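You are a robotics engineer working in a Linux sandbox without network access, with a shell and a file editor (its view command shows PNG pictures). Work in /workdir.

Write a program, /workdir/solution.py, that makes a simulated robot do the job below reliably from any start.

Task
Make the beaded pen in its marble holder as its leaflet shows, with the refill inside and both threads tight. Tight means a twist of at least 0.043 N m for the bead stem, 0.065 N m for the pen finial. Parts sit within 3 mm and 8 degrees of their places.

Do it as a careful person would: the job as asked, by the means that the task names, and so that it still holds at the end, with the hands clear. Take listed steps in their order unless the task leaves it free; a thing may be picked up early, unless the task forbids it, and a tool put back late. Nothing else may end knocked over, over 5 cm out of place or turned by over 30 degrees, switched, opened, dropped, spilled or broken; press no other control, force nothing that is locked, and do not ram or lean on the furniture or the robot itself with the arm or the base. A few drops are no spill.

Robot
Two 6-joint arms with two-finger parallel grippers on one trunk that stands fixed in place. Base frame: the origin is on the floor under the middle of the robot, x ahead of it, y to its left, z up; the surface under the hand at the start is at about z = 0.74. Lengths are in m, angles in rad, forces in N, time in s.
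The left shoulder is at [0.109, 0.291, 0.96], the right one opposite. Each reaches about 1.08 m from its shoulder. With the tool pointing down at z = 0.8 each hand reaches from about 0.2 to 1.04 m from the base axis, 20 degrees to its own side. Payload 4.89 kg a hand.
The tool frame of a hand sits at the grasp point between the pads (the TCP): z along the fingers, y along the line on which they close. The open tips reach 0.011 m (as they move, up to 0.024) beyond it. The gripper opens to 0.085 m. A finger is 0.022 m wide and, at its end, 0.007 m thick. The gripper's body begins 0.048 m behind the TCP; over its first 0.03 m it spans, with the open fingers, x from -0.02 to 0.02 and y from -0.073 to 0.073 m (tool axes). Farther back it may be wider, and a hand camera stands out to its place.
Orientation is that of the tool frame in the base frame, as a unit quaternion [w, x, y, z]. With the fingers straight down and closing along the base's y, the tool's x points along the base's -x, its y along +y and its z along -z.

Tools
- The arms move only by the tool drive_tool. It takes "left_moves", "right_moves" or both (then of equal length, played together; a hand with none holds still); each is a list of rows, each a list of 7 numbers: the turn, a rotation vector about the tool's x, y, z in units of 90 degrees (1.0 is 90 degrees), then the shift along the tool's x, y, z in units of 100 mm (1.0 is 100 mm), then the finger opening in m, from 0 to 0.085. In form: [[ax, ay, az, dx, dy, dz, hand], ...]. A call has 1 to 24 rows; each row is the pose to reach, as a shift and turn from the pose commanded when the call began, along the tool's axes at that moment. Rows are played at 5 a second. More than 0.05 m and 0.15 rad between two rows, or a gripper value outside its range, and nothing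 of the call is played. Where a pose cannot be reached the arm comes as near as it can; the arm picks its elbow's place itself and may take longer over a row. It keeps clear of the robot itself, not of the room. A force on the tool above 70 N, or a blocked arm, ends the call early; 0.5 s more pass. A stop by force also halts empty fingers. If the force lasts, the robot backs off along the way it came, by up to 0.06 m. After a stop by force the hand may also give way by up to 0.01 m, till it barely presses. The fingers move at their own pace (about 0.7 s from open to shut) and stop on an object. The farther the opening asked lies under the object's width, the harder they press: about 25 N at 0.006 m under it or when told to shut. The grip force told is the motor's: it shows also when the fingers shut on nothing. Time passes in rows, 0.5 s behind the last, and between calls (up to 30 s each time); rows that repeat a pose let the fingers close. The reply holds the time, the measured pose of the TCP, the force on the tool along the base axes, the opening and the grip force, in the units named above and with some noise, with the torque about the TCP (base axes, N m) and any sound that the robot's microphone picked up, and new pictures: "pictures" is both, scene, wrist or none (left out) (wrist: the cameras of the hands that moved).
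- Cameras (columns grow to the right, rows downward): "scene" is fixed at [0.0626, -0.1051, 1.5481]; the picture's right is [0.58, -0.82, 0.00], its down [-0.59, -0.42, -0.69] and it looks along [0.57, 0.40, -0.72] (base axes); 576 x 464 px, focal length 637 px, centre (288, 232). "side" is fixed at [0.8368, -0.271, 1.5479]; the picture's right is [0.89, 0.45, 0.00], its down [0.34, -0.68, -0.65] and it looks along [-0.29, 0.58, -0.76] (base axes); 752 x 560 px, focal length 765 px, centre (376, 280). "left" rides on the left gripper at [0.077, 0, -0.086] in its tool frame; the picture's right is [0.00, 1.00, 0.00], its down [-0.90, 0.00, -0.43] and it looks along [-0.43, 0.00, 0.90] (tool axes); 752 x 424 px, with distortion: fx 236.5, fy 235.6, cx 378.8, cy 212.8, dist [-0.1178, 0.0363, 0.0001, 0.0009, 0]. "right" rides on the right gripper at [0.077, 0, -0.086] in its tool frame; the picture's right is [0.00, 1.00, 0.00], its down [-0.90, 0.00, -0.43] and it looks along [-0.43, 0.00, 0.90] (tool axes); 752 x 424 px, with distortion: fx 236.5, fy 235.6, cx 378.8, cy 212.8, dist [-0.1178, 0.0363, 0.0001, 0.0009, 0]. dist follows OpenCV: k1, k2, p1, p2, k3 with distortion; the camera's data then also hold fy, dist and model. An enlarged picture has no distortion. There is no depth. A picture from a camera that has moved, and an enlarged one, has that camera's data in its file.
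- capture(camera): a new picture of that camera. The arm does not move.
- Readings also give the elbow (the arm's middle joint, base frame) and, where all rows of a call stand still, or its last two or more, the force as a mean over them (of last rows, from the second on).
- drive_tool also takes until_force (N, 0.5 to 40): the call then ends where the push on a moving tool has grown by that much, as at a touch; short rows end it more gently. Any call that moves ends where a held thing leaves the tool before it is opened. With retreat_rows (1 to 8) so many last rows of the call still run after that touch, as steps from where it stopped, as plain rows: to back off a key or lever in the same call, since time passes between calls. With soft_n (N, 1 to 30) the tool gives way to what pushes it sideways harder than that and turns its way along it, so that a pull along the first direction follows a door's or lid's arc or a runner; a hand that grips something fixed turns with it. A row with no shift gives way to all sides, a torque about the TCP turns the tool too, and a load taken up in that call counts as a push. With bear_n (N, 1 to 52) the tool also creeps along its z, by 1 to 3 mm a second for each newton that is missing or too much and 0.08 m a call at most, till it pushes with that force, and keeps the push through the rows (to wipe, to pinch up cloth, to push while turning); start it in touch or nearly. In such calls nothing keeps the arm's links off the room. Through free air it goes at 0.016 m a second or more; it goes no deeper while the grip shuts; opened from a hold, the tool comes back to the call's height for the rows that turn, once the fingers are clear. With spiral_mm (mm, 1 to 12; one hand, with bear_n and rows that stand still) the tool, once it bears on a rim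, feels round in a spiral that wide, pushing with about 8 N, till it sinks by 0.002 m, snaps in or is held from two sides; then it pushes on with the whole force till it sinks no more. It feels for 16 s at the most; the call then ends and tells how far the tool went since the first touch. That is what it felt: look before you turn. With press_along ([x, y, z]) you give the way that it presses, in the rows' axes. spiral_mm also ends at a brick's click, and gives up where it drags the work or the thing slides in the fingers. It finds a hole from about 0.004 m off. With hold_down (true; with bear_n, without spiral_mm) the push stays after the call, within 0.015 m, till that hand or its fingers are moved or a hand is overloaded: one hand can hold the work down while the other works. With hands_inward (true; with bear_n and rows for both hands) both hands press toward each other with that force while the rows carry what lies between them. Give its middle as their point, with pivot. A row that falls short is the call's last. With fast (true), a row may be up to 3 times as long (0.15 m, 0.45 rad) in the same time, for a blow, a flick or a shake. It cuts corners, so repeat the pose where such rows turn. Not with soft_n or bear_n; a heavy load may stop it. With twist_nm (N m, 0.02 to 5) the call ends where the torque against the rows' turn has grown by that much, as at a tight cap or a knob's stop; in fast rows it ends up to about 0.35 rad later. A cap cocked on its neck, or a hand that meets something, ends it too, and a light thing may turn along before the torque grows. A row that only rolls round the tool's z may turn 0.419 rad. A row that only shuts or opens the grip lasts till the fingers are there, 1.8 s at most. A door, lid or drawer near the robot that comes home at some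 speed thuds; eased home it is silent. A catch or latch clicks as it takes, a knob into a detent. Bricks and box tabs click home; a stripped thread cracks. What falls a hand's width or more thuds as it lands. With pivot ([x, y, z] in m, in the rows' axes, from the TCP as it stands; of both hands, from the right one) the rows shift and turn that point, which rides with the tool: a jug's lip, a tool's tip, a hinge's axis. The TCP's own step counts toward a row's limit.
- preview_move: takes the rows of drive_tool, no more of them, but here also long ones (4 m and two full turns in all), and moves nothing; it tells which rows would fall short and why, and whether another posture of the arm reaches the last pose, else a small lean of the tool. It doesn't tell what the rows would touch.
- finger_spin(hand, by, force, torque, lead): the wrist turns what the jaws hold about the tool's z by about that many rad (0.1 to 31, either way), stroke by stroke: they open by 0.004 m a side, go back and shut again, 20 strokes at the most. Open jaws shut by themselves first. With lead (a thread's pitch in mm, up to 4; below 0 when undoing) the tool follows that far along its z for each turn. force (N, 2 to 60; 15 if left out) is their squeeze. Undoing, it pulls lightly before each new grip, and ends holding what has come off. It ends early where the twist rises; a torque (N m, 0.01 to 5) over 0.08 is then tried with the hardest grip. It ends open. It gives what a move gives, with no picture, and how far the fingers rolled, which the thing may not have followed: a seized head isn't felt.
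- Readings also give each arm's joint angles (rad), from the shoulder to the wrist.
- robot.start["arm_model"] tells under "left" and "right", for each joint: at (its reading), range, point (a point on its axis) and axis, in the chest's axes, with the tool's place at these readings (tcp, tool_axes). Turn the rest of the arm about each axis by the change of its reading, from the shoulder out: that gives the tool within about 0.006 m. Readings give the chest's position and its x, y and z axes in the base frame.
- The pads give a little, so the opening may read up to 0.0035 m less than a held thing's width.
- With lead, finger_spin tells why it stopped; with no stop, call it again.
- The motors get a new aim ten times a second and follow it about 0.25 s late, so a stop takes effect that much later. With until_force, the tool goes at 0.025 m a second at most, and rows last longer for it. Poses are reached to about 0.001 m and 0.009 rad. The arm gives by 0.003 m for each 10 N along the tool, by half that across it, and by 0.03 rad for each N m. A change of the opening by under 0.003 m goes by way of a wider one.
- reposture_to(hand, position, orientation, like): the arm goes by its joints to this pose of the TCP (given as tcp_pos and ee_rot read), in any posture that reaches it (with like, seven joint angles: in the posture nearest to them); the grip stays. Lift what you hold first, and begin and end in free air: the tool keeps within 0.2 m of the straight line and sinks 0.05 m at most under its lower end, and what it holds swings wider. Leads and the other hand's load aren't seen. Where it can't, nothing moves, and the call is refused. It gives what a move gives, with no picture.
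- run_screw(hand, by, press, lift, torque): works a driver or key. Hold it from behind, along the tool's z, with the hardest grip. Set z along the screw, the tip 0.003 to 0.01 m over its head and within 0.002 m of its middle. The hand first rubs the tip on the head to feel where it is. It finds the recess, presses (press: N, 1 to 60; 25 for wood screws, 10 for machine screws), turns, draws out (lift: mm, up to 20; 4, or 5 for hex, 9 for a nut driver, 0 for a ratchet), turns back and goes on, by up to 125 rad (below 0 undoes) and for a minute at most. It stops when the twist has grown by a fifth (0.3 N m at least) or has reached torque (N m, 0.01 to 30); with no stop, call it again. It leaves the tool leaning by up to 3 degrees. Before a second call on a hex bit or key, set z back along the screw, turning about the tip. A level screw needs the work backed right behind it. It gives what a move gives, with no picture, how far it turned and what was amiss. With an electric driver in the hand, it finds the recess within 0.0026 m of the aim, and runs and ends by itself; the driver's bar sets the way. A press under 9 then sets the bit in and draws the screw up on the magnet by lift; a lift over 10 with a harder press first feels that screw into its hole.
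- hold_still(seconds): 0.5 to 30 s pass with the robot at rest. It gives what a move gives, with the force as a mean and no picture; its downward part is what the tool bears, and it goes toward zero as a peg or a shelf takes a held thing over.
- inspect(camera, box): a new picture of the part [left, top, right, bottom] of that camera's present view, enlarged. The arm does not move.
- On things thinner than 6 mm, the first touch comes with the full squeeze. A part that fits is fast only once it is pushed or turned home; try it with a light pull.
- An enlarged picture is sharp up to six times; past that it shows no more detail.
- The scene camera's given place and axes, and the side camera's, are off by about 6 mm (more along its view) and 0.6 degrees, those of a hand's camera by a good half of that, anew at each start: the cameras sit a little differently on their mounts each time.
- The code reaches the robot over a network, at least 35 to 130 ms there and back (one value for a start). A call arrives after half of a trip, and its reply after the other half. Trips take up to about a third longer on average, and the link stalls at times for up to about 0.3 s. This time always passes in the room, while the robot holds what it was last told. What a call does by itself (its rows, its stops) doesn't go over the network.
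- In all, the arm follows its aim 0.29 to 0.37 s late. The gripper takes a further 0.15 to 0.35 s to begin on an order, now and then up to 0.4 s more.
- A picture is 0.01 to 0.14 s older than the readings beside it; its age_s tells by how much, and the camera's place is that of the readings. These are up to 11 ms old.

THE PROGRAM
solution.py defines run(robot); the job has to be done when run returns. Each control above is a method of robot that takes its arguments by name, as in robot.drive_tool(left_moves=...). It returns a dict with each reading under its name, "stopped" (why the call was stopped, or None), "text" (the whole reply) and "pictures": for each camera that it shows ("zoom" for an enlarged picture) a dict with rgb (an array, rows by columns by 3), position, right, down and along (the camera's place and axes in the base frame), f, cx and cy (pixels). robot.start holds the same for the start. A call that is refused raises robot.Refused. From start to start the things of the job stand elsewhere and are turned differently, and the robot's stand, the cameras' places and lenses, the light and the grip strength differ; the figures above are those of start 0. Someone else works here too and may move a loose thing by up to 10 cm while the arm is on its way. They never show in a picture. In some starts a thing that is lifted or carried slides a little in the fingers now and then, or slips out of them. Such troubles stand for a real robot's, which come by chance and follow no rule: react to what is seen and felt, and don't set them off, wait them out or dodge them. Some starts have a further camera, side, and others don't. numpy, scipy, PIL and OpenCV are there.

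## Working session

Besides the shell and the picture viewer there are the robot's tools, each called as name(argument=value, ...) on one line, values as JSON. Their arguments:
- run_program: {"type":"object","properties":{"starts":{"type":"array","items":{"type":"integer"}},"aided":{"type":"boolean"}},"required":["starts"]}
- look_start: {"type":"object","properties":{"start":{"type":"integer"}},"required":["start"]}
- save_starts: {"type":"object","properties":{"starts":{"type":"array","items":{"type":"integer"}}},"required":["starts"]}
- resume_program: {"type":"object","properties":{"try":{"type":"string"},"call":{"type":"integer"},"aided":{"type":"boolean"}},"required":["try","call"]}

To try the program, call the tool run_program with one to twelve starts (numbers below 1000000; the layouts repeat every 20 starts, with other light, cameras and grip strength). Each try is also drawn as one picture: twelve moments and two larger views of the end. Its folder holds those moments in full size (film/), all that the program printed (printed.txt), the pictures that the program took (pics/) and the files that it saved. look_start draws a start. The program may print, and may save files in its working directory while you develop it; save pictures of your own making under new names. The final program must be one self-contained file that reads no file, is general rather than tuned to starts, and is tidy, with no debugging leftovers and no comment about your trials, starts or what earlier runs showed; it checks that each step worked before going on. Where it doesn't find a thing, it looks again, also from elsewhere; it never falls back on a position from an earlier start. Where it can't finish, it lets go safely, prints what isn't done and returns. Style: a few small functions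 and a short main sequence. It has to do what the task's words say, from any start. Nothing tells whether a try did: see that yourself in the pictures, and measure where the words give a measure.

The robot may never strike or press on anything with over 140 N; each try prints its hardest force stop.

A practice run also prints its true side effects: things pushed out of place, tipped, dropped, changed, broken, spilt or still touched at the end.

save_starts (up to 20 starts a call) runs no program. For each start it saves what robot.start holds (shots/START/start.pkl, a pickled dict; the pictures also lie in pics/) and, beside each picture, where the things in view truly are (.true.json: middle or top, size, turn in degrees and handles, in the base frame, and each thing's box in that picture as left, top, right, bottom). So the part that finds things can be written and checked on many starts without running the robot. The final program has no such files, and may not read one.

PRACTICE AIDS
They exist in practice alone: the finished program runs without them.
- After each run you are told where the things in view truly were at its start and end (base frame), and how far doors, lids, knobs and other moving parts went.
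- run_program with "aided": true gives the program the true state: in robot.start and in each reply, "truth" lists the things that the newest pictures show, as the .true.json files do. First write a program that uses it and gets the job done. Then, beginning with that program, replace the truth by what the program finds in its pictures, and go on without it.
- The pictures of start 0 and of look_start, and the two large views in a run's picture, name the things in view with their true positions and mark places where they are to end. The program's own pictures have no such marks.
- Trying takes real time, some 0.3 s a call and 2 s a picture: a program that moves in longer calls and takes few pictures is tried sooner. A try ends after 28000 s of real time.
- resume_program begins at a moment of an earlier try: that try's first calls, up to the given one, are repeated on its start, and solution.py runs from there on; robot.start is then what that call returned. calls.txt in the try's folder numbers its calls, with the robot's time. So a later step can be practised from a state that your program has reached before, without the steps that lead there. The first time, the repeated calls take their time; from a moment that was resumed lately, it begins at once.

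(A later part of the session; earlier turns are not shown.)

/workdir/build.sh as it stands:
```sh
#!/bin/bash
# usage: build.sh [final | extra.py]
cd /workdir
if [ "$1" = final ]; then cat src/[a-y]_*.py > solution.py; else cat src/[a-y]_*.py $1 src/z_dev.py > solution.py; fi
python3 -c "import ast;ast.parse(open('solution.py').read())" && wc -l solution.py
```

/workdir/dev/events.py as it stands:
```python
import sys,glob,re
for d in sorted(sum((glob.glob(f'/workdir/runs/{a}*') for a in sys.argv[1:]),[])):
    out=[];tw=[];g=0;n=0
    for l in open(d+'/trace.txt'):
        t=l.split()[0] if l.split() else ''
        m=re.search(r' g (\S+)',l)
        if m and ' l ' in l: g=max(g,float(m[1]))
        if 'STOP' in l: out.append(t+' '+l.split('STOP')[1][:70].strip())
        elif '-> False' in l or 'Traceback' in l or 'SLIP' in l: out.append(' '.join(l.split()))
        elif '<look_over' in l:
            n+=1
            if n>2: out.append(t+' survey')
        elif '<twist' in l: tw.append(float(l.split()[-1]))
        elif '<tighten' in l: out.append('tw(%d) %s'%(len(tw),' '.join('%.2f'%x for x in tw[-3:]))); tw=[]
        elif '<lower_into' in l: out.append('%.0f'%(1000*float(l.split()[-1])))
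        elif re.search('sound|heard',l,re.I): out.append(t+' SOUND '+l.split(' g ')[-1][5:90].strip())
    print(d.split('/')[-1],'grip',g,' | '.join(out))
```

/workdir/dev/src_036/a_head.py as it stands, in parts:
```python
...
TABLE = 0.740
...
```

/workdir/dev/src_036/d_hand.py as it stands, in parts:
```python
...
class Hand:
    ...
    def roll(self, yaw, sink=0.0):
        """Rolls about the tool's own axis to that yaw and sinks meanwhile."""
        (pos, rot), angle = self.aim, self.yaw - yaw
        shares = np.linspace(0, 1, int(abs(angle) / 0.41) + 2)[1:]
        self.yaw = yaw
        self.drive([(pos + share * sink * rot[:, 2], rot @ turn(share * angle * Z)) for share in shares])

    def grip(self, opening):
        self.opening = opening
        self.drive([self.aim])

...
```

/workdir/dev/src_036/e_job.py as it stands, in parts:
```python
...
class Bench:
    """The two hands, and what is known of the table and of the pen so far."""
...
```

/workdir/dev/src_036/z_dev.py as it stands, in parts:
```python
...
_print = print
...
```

resume_program(try="037_start517", call=113, aided=true)

```text
start 517: the program ran to its end; ended at 223 s after 46 calls; force stops 0; side effects: pn barrel is still touched; pn stem is still touched; picture: runs/039_start517/film.png
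truly, at the start (base frame, m): pen barrel middle [0.582, 0.503, 0.783], turned -81.0 degrees; ink refill middle [0.537, 0.496, 0.777], turned -81.0 degrees; brass spacer bead middle [0.512, 0.381, 0.744], turned 90.0 degrees; teal clay bead middle [0.469, 0.282, 0.745], turned -108.0 degrees; pink clay bead middle [0.669, 0.333, 0.746], turned -33.0 degrees; daisy clay bead middle [0.657, 0.246, 0.748], turned 123.0 degrees; purple clay bead middle [0.506, 0.286, 0.746], turned -50.0 degrees; white clay bead middle [0.58, 0.208, 0.745], turned 174.0 degrees; brass spacer bead middle [0.396, 0.323, 0.744], turned 117.0 degrees; bead stem middle [0.493, 0.489, 0.818], turned -81.0 degrees; pen finial middle [0.493, 0.194, 0.747], turned -75.0 degrees; pen parts block middle [0.537, 0.496, 0.757], turned -81.0 degrees; earring box middle [0.475, 0.042, 0.749], turned -86.0 degrees; pendant box middle [0.585, 0.042, 0.749], turned -86.0 degrees; pink mailer left inner wall middle [0.493, -0.043, 0.741], turned to -0.0 degrees (shut 90.0, open 0.0); marble pen holder middle [0.585, 0.33, 0.761], turned -90.0 degrees
truly, at the end (base frame, m): pen barrel middle [0.584, 0.33, 0.785], turned -74.0 degrees; ink refill middle [0.585, 0.33, 0.787], turned -45.0 degrees; brass spacer bead middle [0.512, 0.381, 0.744], turned 90.0 degrees; teal clay bead middle [0.469, 0.282, 0.745], turned -108.0 degrees; pink clay bead middle [0.669, 0.333, 0.746], turned -33.0 degrees; daisy clay bead middle [0.657, 0.246, 0.748], turned 123.0 degrees; purple clay bead middle [0.506, 0.286, 0.746], turned -50.0 degrees; white clay bead middle [0.58, 0.208, 0.745], turned 174.0 degrees; brass spacer bead middle [0.396, 0.323, 0.744], turned 117.0 degrees; bead stem middle [0.584, 0.331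, 0.869], turned -61.0 degrees; pen finial middle [0.493, 0.194, 0.747], turned -75.0 degrees; marble pen holder middle [0.584, 0.33, 0.761], turned -90.0 degrees; pen parts block middle [0.537, 0.496, 0.757], turned -82.0 degrees; pen leaflet middle [0.807, 0.303, 0.873], turned -92.0 degrees; pendant box middle [0.585, 0.042, 0.749], turned -86.0 degrees; earring box middle [0.475, 0.042, 0.749], turned -86.0 degrees
truly, parts that move: pink mailer left inner wall turns from 90 (shut) to 0 (open) degrees: -0 at the start, -0 to -0 on the way, -0 at the end; pink mailer back wall turns from 90 (shut) to 0 (open) degrees: -0 at the start, -0 to -0 on the way, -0 at the end; pink mailer lid turns from 90 (shut) to 0 (open) degrees: -0 at the start, -0 to -0 on the way, -0 at the end; pink mailer right back ear turns from 90 (shut) to 0 (open) degrees: 0 at the start, 0 to 0 on the way, 0 at the end; pink mailer left back ear turns from 90 (shut) to 0 (open) degrees: 0 at the start, 0 to 0 on the way, 0 at the end
before [{'name': 'pen barrel', 'centre': [0.584, 0.33, 0.785], 'yaw': -73.0, 'tilt': 0, 'foot_top_z': [0.746, 0.824]}, {'name': 'bead stem', 'centre': [0.584, 0.33, 0.869], 'yaw': -34.0, 'tilt': 0, 'foot_top_z': [0.817, 0.92]}]
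steps 0.016 0.042 0.050 0.061 0.064 0.073 0.071 0.054 0.076 yaw -0.69
rest, means of 4 [0.063, 0.041, 0.035, 0.028, 0.02, 0.006]
after [{'name': 'pen barrel', 'centre': [0.584, 0.331, 0.785], 'yaw': -73.0, 'tilt': 0, 'foot_top_z': [0.746, 0.824]}, {'name': 'bead stem', 'centre': [0.584, 0.331, 0.869], 'yaw': -54.0, 'tilt': 0, 'foot_top_z': [0.817, 0.92]}]
more steps 0.091 0.059 0.112 0.135 0.132 0.111 0.076 0.132
after more [{'name': 'pen barrel', 'centre': [0.584, 0.33, 0.785], 'yaw': -74.0, 'tilt': 0, 'foot_top_z': [0.746, 0.824]}, {'name': 'bead stem', 'centre': [0.584, 0.331, 0.869], 'yaw': -61.0, 'tilt': 0, 'foot_top_z': [0.817, 0.92]}]
sim 223 s, real 55 s, 0 pictures
```

```bash
cd /workdir; python3 dev/events.py 029 032 | sed -E 's/^([^ ]+ grip [^ ]+).*(tw\([0-9]+\)[^|]*)\|.*(tw\([0-9]+\)[^|]*).*/\1 \2 \3/' | cut -c1-120 | sort -k3 -n; sed -n 83,92p runs/037_start517/calls.txt; cat > dev/x12.py <<'E'
# probe: the stem's true angle and height while it is run down
def _main(robot):
    bench = Bench(robot); hand = bench.left
    bench.holder = np.array([0.584, 0.33, TABLE]); hand.opening = 0.0
    def angles():
        t = {x['name']: x for x in robot.capture(camera='left').get('truth', [])}
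        s, b = t.get('bead stem'), t.get('pen barrel')
        return 'hand z %.4f yaw %.0f | stem %s %s tilt %s | barrel %s' % (hand.pos[2], np.degrees(hand.yaw), s and s['yaw'], s and s['foot_top_z'], s and s['tilt'], b and (b['yaw'], b['foot_top_z']))
    _print('set on', angles())
    width = hand.width
    for stroke in range(5):
        if stroke: hand.roll(2.5)
        hand.grip(0.0)
        for yaw in ((0.0, -2.5) if stroke else (1.5, 0.5, -0.5, -1.5, -2.5)):
            hand.roll(yaw, sink=0.0008 * (hand.yaw - yaw) / (2 * np.pi))
            _print(stroke, angles())
        hand.grip(width + 0.008)
E
./build.sh dev/x12.py
```

```text
032_start419 grip 22.4 tw(7) 0.06 0.09 0.08  tw(3) 0.10 0.13 0.10
032_start416 grip 22.5 tw(7) 0.07 0.09 0.06  tw(6) 0.08 0.09 0.10
032_start417 grip 23.7 tw(10) 0.06 0.07 0.08  tw(12) 0.09 0.09 0.10 
032_start436 grip 23.8 tw(9) 0.05 0.09 0.08  tw(3) 0.12 0.08 0.10
029_start400 grip 24.5 tw(7) 0.08 0.08 0.08  tw(6) 0.08 0.10 0.13
032_start433 grip 24.5 36 | 37 | 4 | tw(8) 0.07 0.08 0.09 | 69 | 68 | 66 | 53 | 37 | 26 | 437.3 SOUND heard: thud | 445.
032_start415 grip 28.5 tw(8) 0.09 0.04 0.09  tw(14) 0.09 0.09 0.14
029_start409 grip 28.7 tw(8) 0.08 0.08 0.07  tw(10) 0.10 0.10 0.12
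032_start413 grip 30.6 tw(9) 0.06 0.09 0.09  tw(9) 0.12 0.09 0.09
029_start403 grip 32.4 tw(7) 0.07 0.08 0.07  tw(8) 0.12 0.10 0.15
029_start408 grip 32.5 tw(6) 0.05 0.06 0.10  tw(4) 0.10 0.10 0.12
032_start412 grip 32.8 tw(7) 0.05 0.06 0.12  tw(3) 0.09 0.11 0.10
029_start406 grip 33.6 tw(8) 0.06 0.06 0.14  tw(6) 0.11 0.06 0.11
029_start411 grip 34.7 tw(5) 0.06 0.07 0.11  tw(3) 0.10 0.09 0.12
032_start422 grip 34.7 tw(8) 0.10 0.07 0.06  tw(14) 0.10 0.10 0.12
029_start402 grip 37.4 tw(5) 0.05 0.10 0.07  tw(3) 0.09 0.10 0.14
029_start407 grip 37.6 tw(6) 0.05 0.08 0.10  tw(3) 0.14 0.11 0.12
032_start414 grip 39.4 tw(8) 0.05 0.07 0.15  tw(7) 0.11 0.08 0.10
029_start401 grip 40.5 tw(6) 0.06 0.08 0.07  tw(3) 0.08 0.12 0.11
032_start418 grip 40.6 tw(3) 0.08 0.08 0.08  tw(3) 0.15 0.16 0.16
029_start404 grip 41.6 tw(9) 0.08 0.06 0.12  tw(3) 0.12 0.09 0.11
029_start410 grip 43.3 tw(5) 0.07 0.08 0.11  tw(3) 0.19 0.23 0.16
032_start442 grip 43.4 tw(6) 0.07 0.08 0.11  tw(3) 0.20 0.17 0.20
029_start405 grip 43.7 tw(5) 0.08 0.04 0.09  tw(3) 0.16 0.19 0.15
83 120.9 s inspect
84 121.0 s inspect
85 122.8 s drive_tool
86 123.7 s drive_tool
87 124.7 s drive_tool
88 126.1 s drive_tool
89 127.0 s drive_tool
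90 130.4 s drive_tool
91 131.7 s drive_tool
92 135.0 s drive_tool
1192 solution.py
```

resume_program(try="037_start517", call=88, aided=true)

```text
start 517: the program ran to its end; ended at 179 s after 43 calls; force stops 0; side effects: pn barrel is still touched; picture: runs/040_start517/film.png
truly, at the start (base frame, m): pen barrel middle [0.582, 0.503, 0.783], turned -81.0 degrees; ink refill middle [0.537, 0.496, 0.777], turned -81.0 degrees; brass spacer bead middle [0.512, 0.381, 0.744], turned 90.0 degrees; teal clay bead middle [0.469, 0.282, 0.745], turned -108.0 degrees; pink clay bead middle [0.669, 0.333, 0.746], turned -33.0 degrees; daisy clay bead middle [0.657, 0.246, 0.748], turned 123.0 degrees; purple clay bead middle [0.506, 0.286, 0.746], turned -50.0 degrees; white clay bead middle [0.58, 0.208, 0.745], turned 174.0 degrees; brass spacer bead middle [0.396, 0.323, 0.744], turned 117.0 degrees; bead stem middle [0.493, 0.489, 0.818], turned -81.0 degrees; pen finial middle [0.493, 0.194, 0.747], turned -75.0 degrees; pen parts block middle [0.537, 0.496, 0.757], turned -81.0 degrees; earring box middle [0.475, 0.042, 0.749], turned -86.0 degrees; pendant box middle [0.585, 0.042, 0.749], turned -86.0 degrees; pink mailer left inner wall middle [0.493, -0.043, 0.741], turned to -0.0 degrees (shut 90.0, open 0.0); marble pen holder middle [0.585, 0.33, 0.761], turned -90.0 degrees
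truly, at the end (base frame, m): pen barrel middle [0.584, 0.33, 0.785], turned -75.0 degrees; ink refill middle [0.584, 0.33, 0.787], turned -46.0 degrees; brass spacer bead middle [0.512, 0.381, 0.744], turned 90.0 degrees; teal clay bead middle [0.469, 0.282, 0.745], turned -108.0 degrees; pink clay bead middle [0.669, 0.333, 0.746], turned -33.0 degrees; daisy clay bead middle [0.657, 0.246, 0.748], turned 123.0 degrees; purple clay bead middle [0.506, 0.286, 0.746], turned -50.0 degrees; white clay bead middle [0.58, 0.208, 0.745], turned 174.0 degrees; brass spacer bead middle [0.396, 0.323, 0.744], turned 117.0 degrees; bead stem middle [0.584, 0.33, 0.869], turned 76.0 degrees; pen finial middle [0.493, 0.194, 0.747], turned -75.0 degrees; marble pen holder middle [0.584, 0.33, 0.761], turned -90.0 degrees; pen parts block middle [0.537, 0.496, 0.757], turned -82.0 degrees; pen leaflet middle [0.807, 0.303, 0.873], turned -92.0 degrees; pendant box middle [0.585, 0.042, 0.749], turned -86.0 degrees; earring box middle [0.475, 0.042, 0.749], turned -86.0 degrees
truly, parts that move: pink mailer left inner wall turns from 90 (shut) to 0 (open) degrees: -0 at the start, -0 to -0 on the way, -0 at the end; pink mailer back wall turns from 90 (shut) to 0 (open) degrees: -0 at the start, -0 to -0 on the way, -0 at the end; pink mailer lid turns from 90 (shut) to 0 (open) degrees: -0 at the start, -0 to -0 on the way, -0 at the end; pink mailer right back ear turns from 90 (shut) to 0 (open) degrees: 0 at the start, 0 to 0 on the way, 0 at the end; pink mailer left back ear turns from 90 (shut) to 0 (open) degrees: 0 at the start, 0 to 0 on the way, 0 at the end
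set on hand z 0.9144 yaw 141 | stem 68.0 [0.822, 0.925] tilt 1 | barrel (-77.0, [0.746, 0.824])
0 hand z 0.9137 yaw 86 | stem 13.0 [0.82, 0.923] tilt 1 | barrel (-77.0, [0.746, 0.824])
0 hand z 0.9137 yaw 29 | stem -43.0 [0.82, 0.923] tilt 1 | barrel (-77.0, [0.746, 0.824])
0 hand z 0.9136 yaw -29 | stem -97.0 [0.82, 0.923] tilt 1 | barrel (-77.0, [0.746, 0.824])
0 hand z 0.9136 yaw -86 | stem -140.0 [0.82, 0.923] tilt 1 | barrel (-77.0, [0.746, 0.825])
0 hand z 0.9129 yaw -143 | stem 165.0 [0.82, 0.923] tilt 1 | barrel (-77.0, [0.746, 0.824])
1 hand z 0.9138 yaw 0 | stem 36.0 [0.819, 0.922] tilt 1 | barrel (-76.0, [0.746, 0.824])
1 hand z 0.9134 yaw -143 | stem -104.0 [0.819, 0.922] tilt 0 | barrel (-76.0, [0.746, 0.824])
2 hand z 0.9125 yaw 0 | stem 123.0 [0.819, 0.922] tilt 1 | barrel (-76.0, [0.746, 0.824])
2 hand z 0.9119 yaw -143 | stem -14.0 [0.818, 0.921] tilt 1 | barrel (-76.0, [0.746, 0.824])
3 hand z 0.9127 yaw 0 | stem -146.0 [0.818, 0.921] tilt 1 | barrel (-76.0, [0.746, 0.824])
3 hand z 0.9123 yaw -143 | stem 77.0 [0.817, 0.92] tilt 0 | barrel (-76.0, [0.746, 0.824])
4 hand z 0.9124 yaw 0 | stem 76.0 [0.817, 0.92] tilt 0 | barrel (-75.0, [0.746, 0.824])
4 hand z 0.9118 yaw -143 | stem 76.0 [0.817, 0.92] tilt 0 | barrel (-75.0, [0.746, 0.824])
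sim 179 s, real 108 s, 0 pictures
```

```bash
cd /workdir; ./build.sh final; md5sum solution.py runs/036_start500/solution.py runs/037_start519/solution.py; grep -n -i -E "truth|pickle|open\(|start [0-9]|trial|debug|TODO" solution.py; tail -12 solution.py
```

```text
1096 solution.py
454c956584371146e0c9164d795d7cd5  solution.py
454c956584371146e0c9164d795d7cd5  runs/036_start500/solution.py
454c956584371146e0c9164d795d7cd5  runs/037_start519/solution.py
            let_go(bench)
    return False


def run(robot):
    bench = Bench(robot)
    steps = [(get_ready, HOLDER), (stand_barrel, BARREL), (drop_in_refill, REFILL), (screw_in_stem, STEM),
             *((thread_bead, part) for part in BEADS), (screw_on_finial, FINIAL), (leave_upright, FINISHED_PEN)]
    while steps and do(bench, *steps[0]):
        steps.pop(0)
    missing = [part.name for _, part in steps if part is not HOLDER]
    print(f'Not done, these are not in place: {", ".join(missing)}.' if missing else 'The pen is made.')
```

View /workdir/runs/037_start517/film.png

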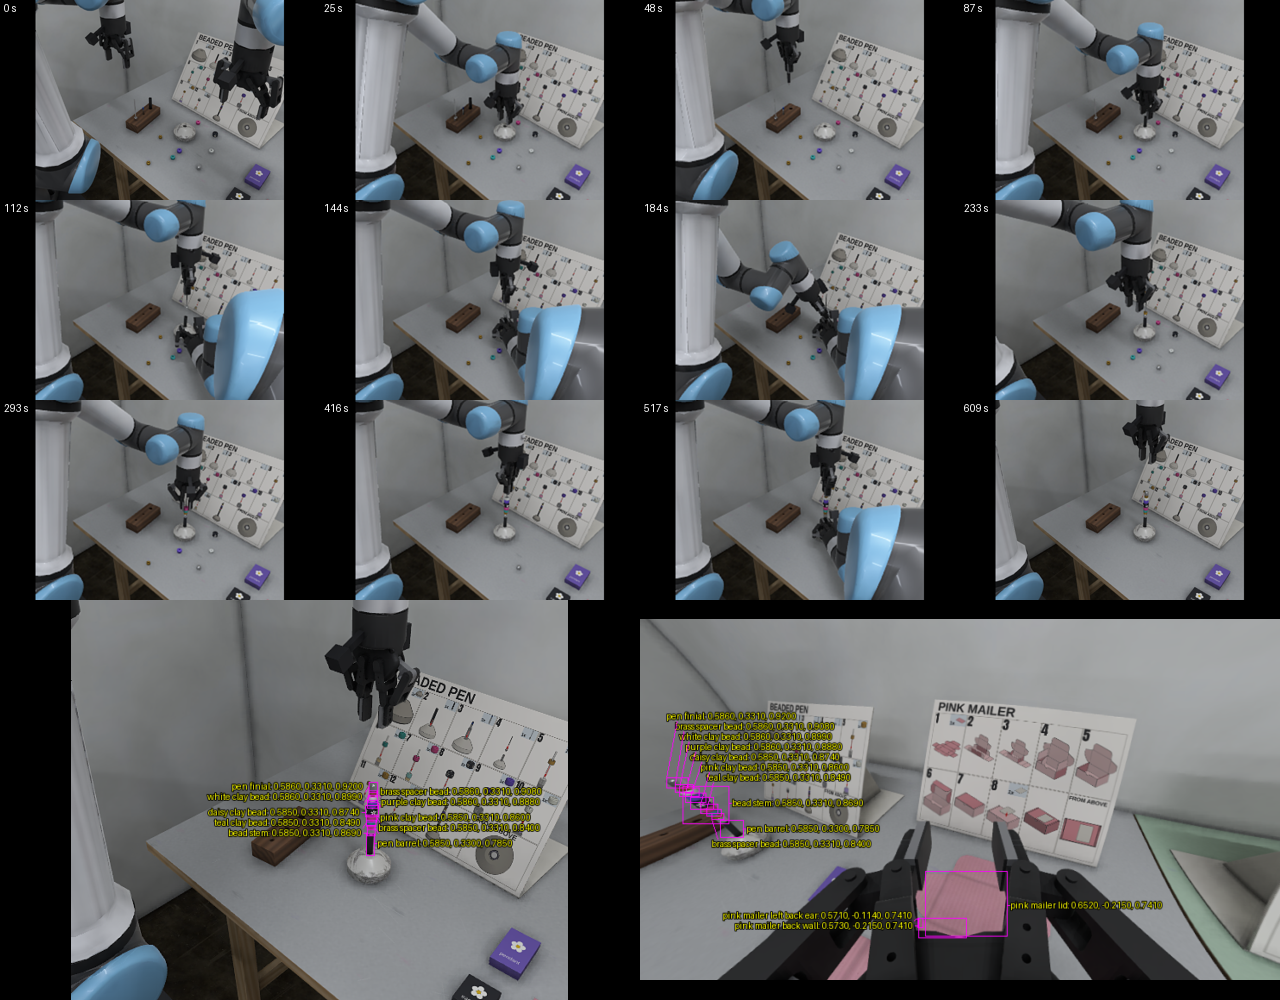

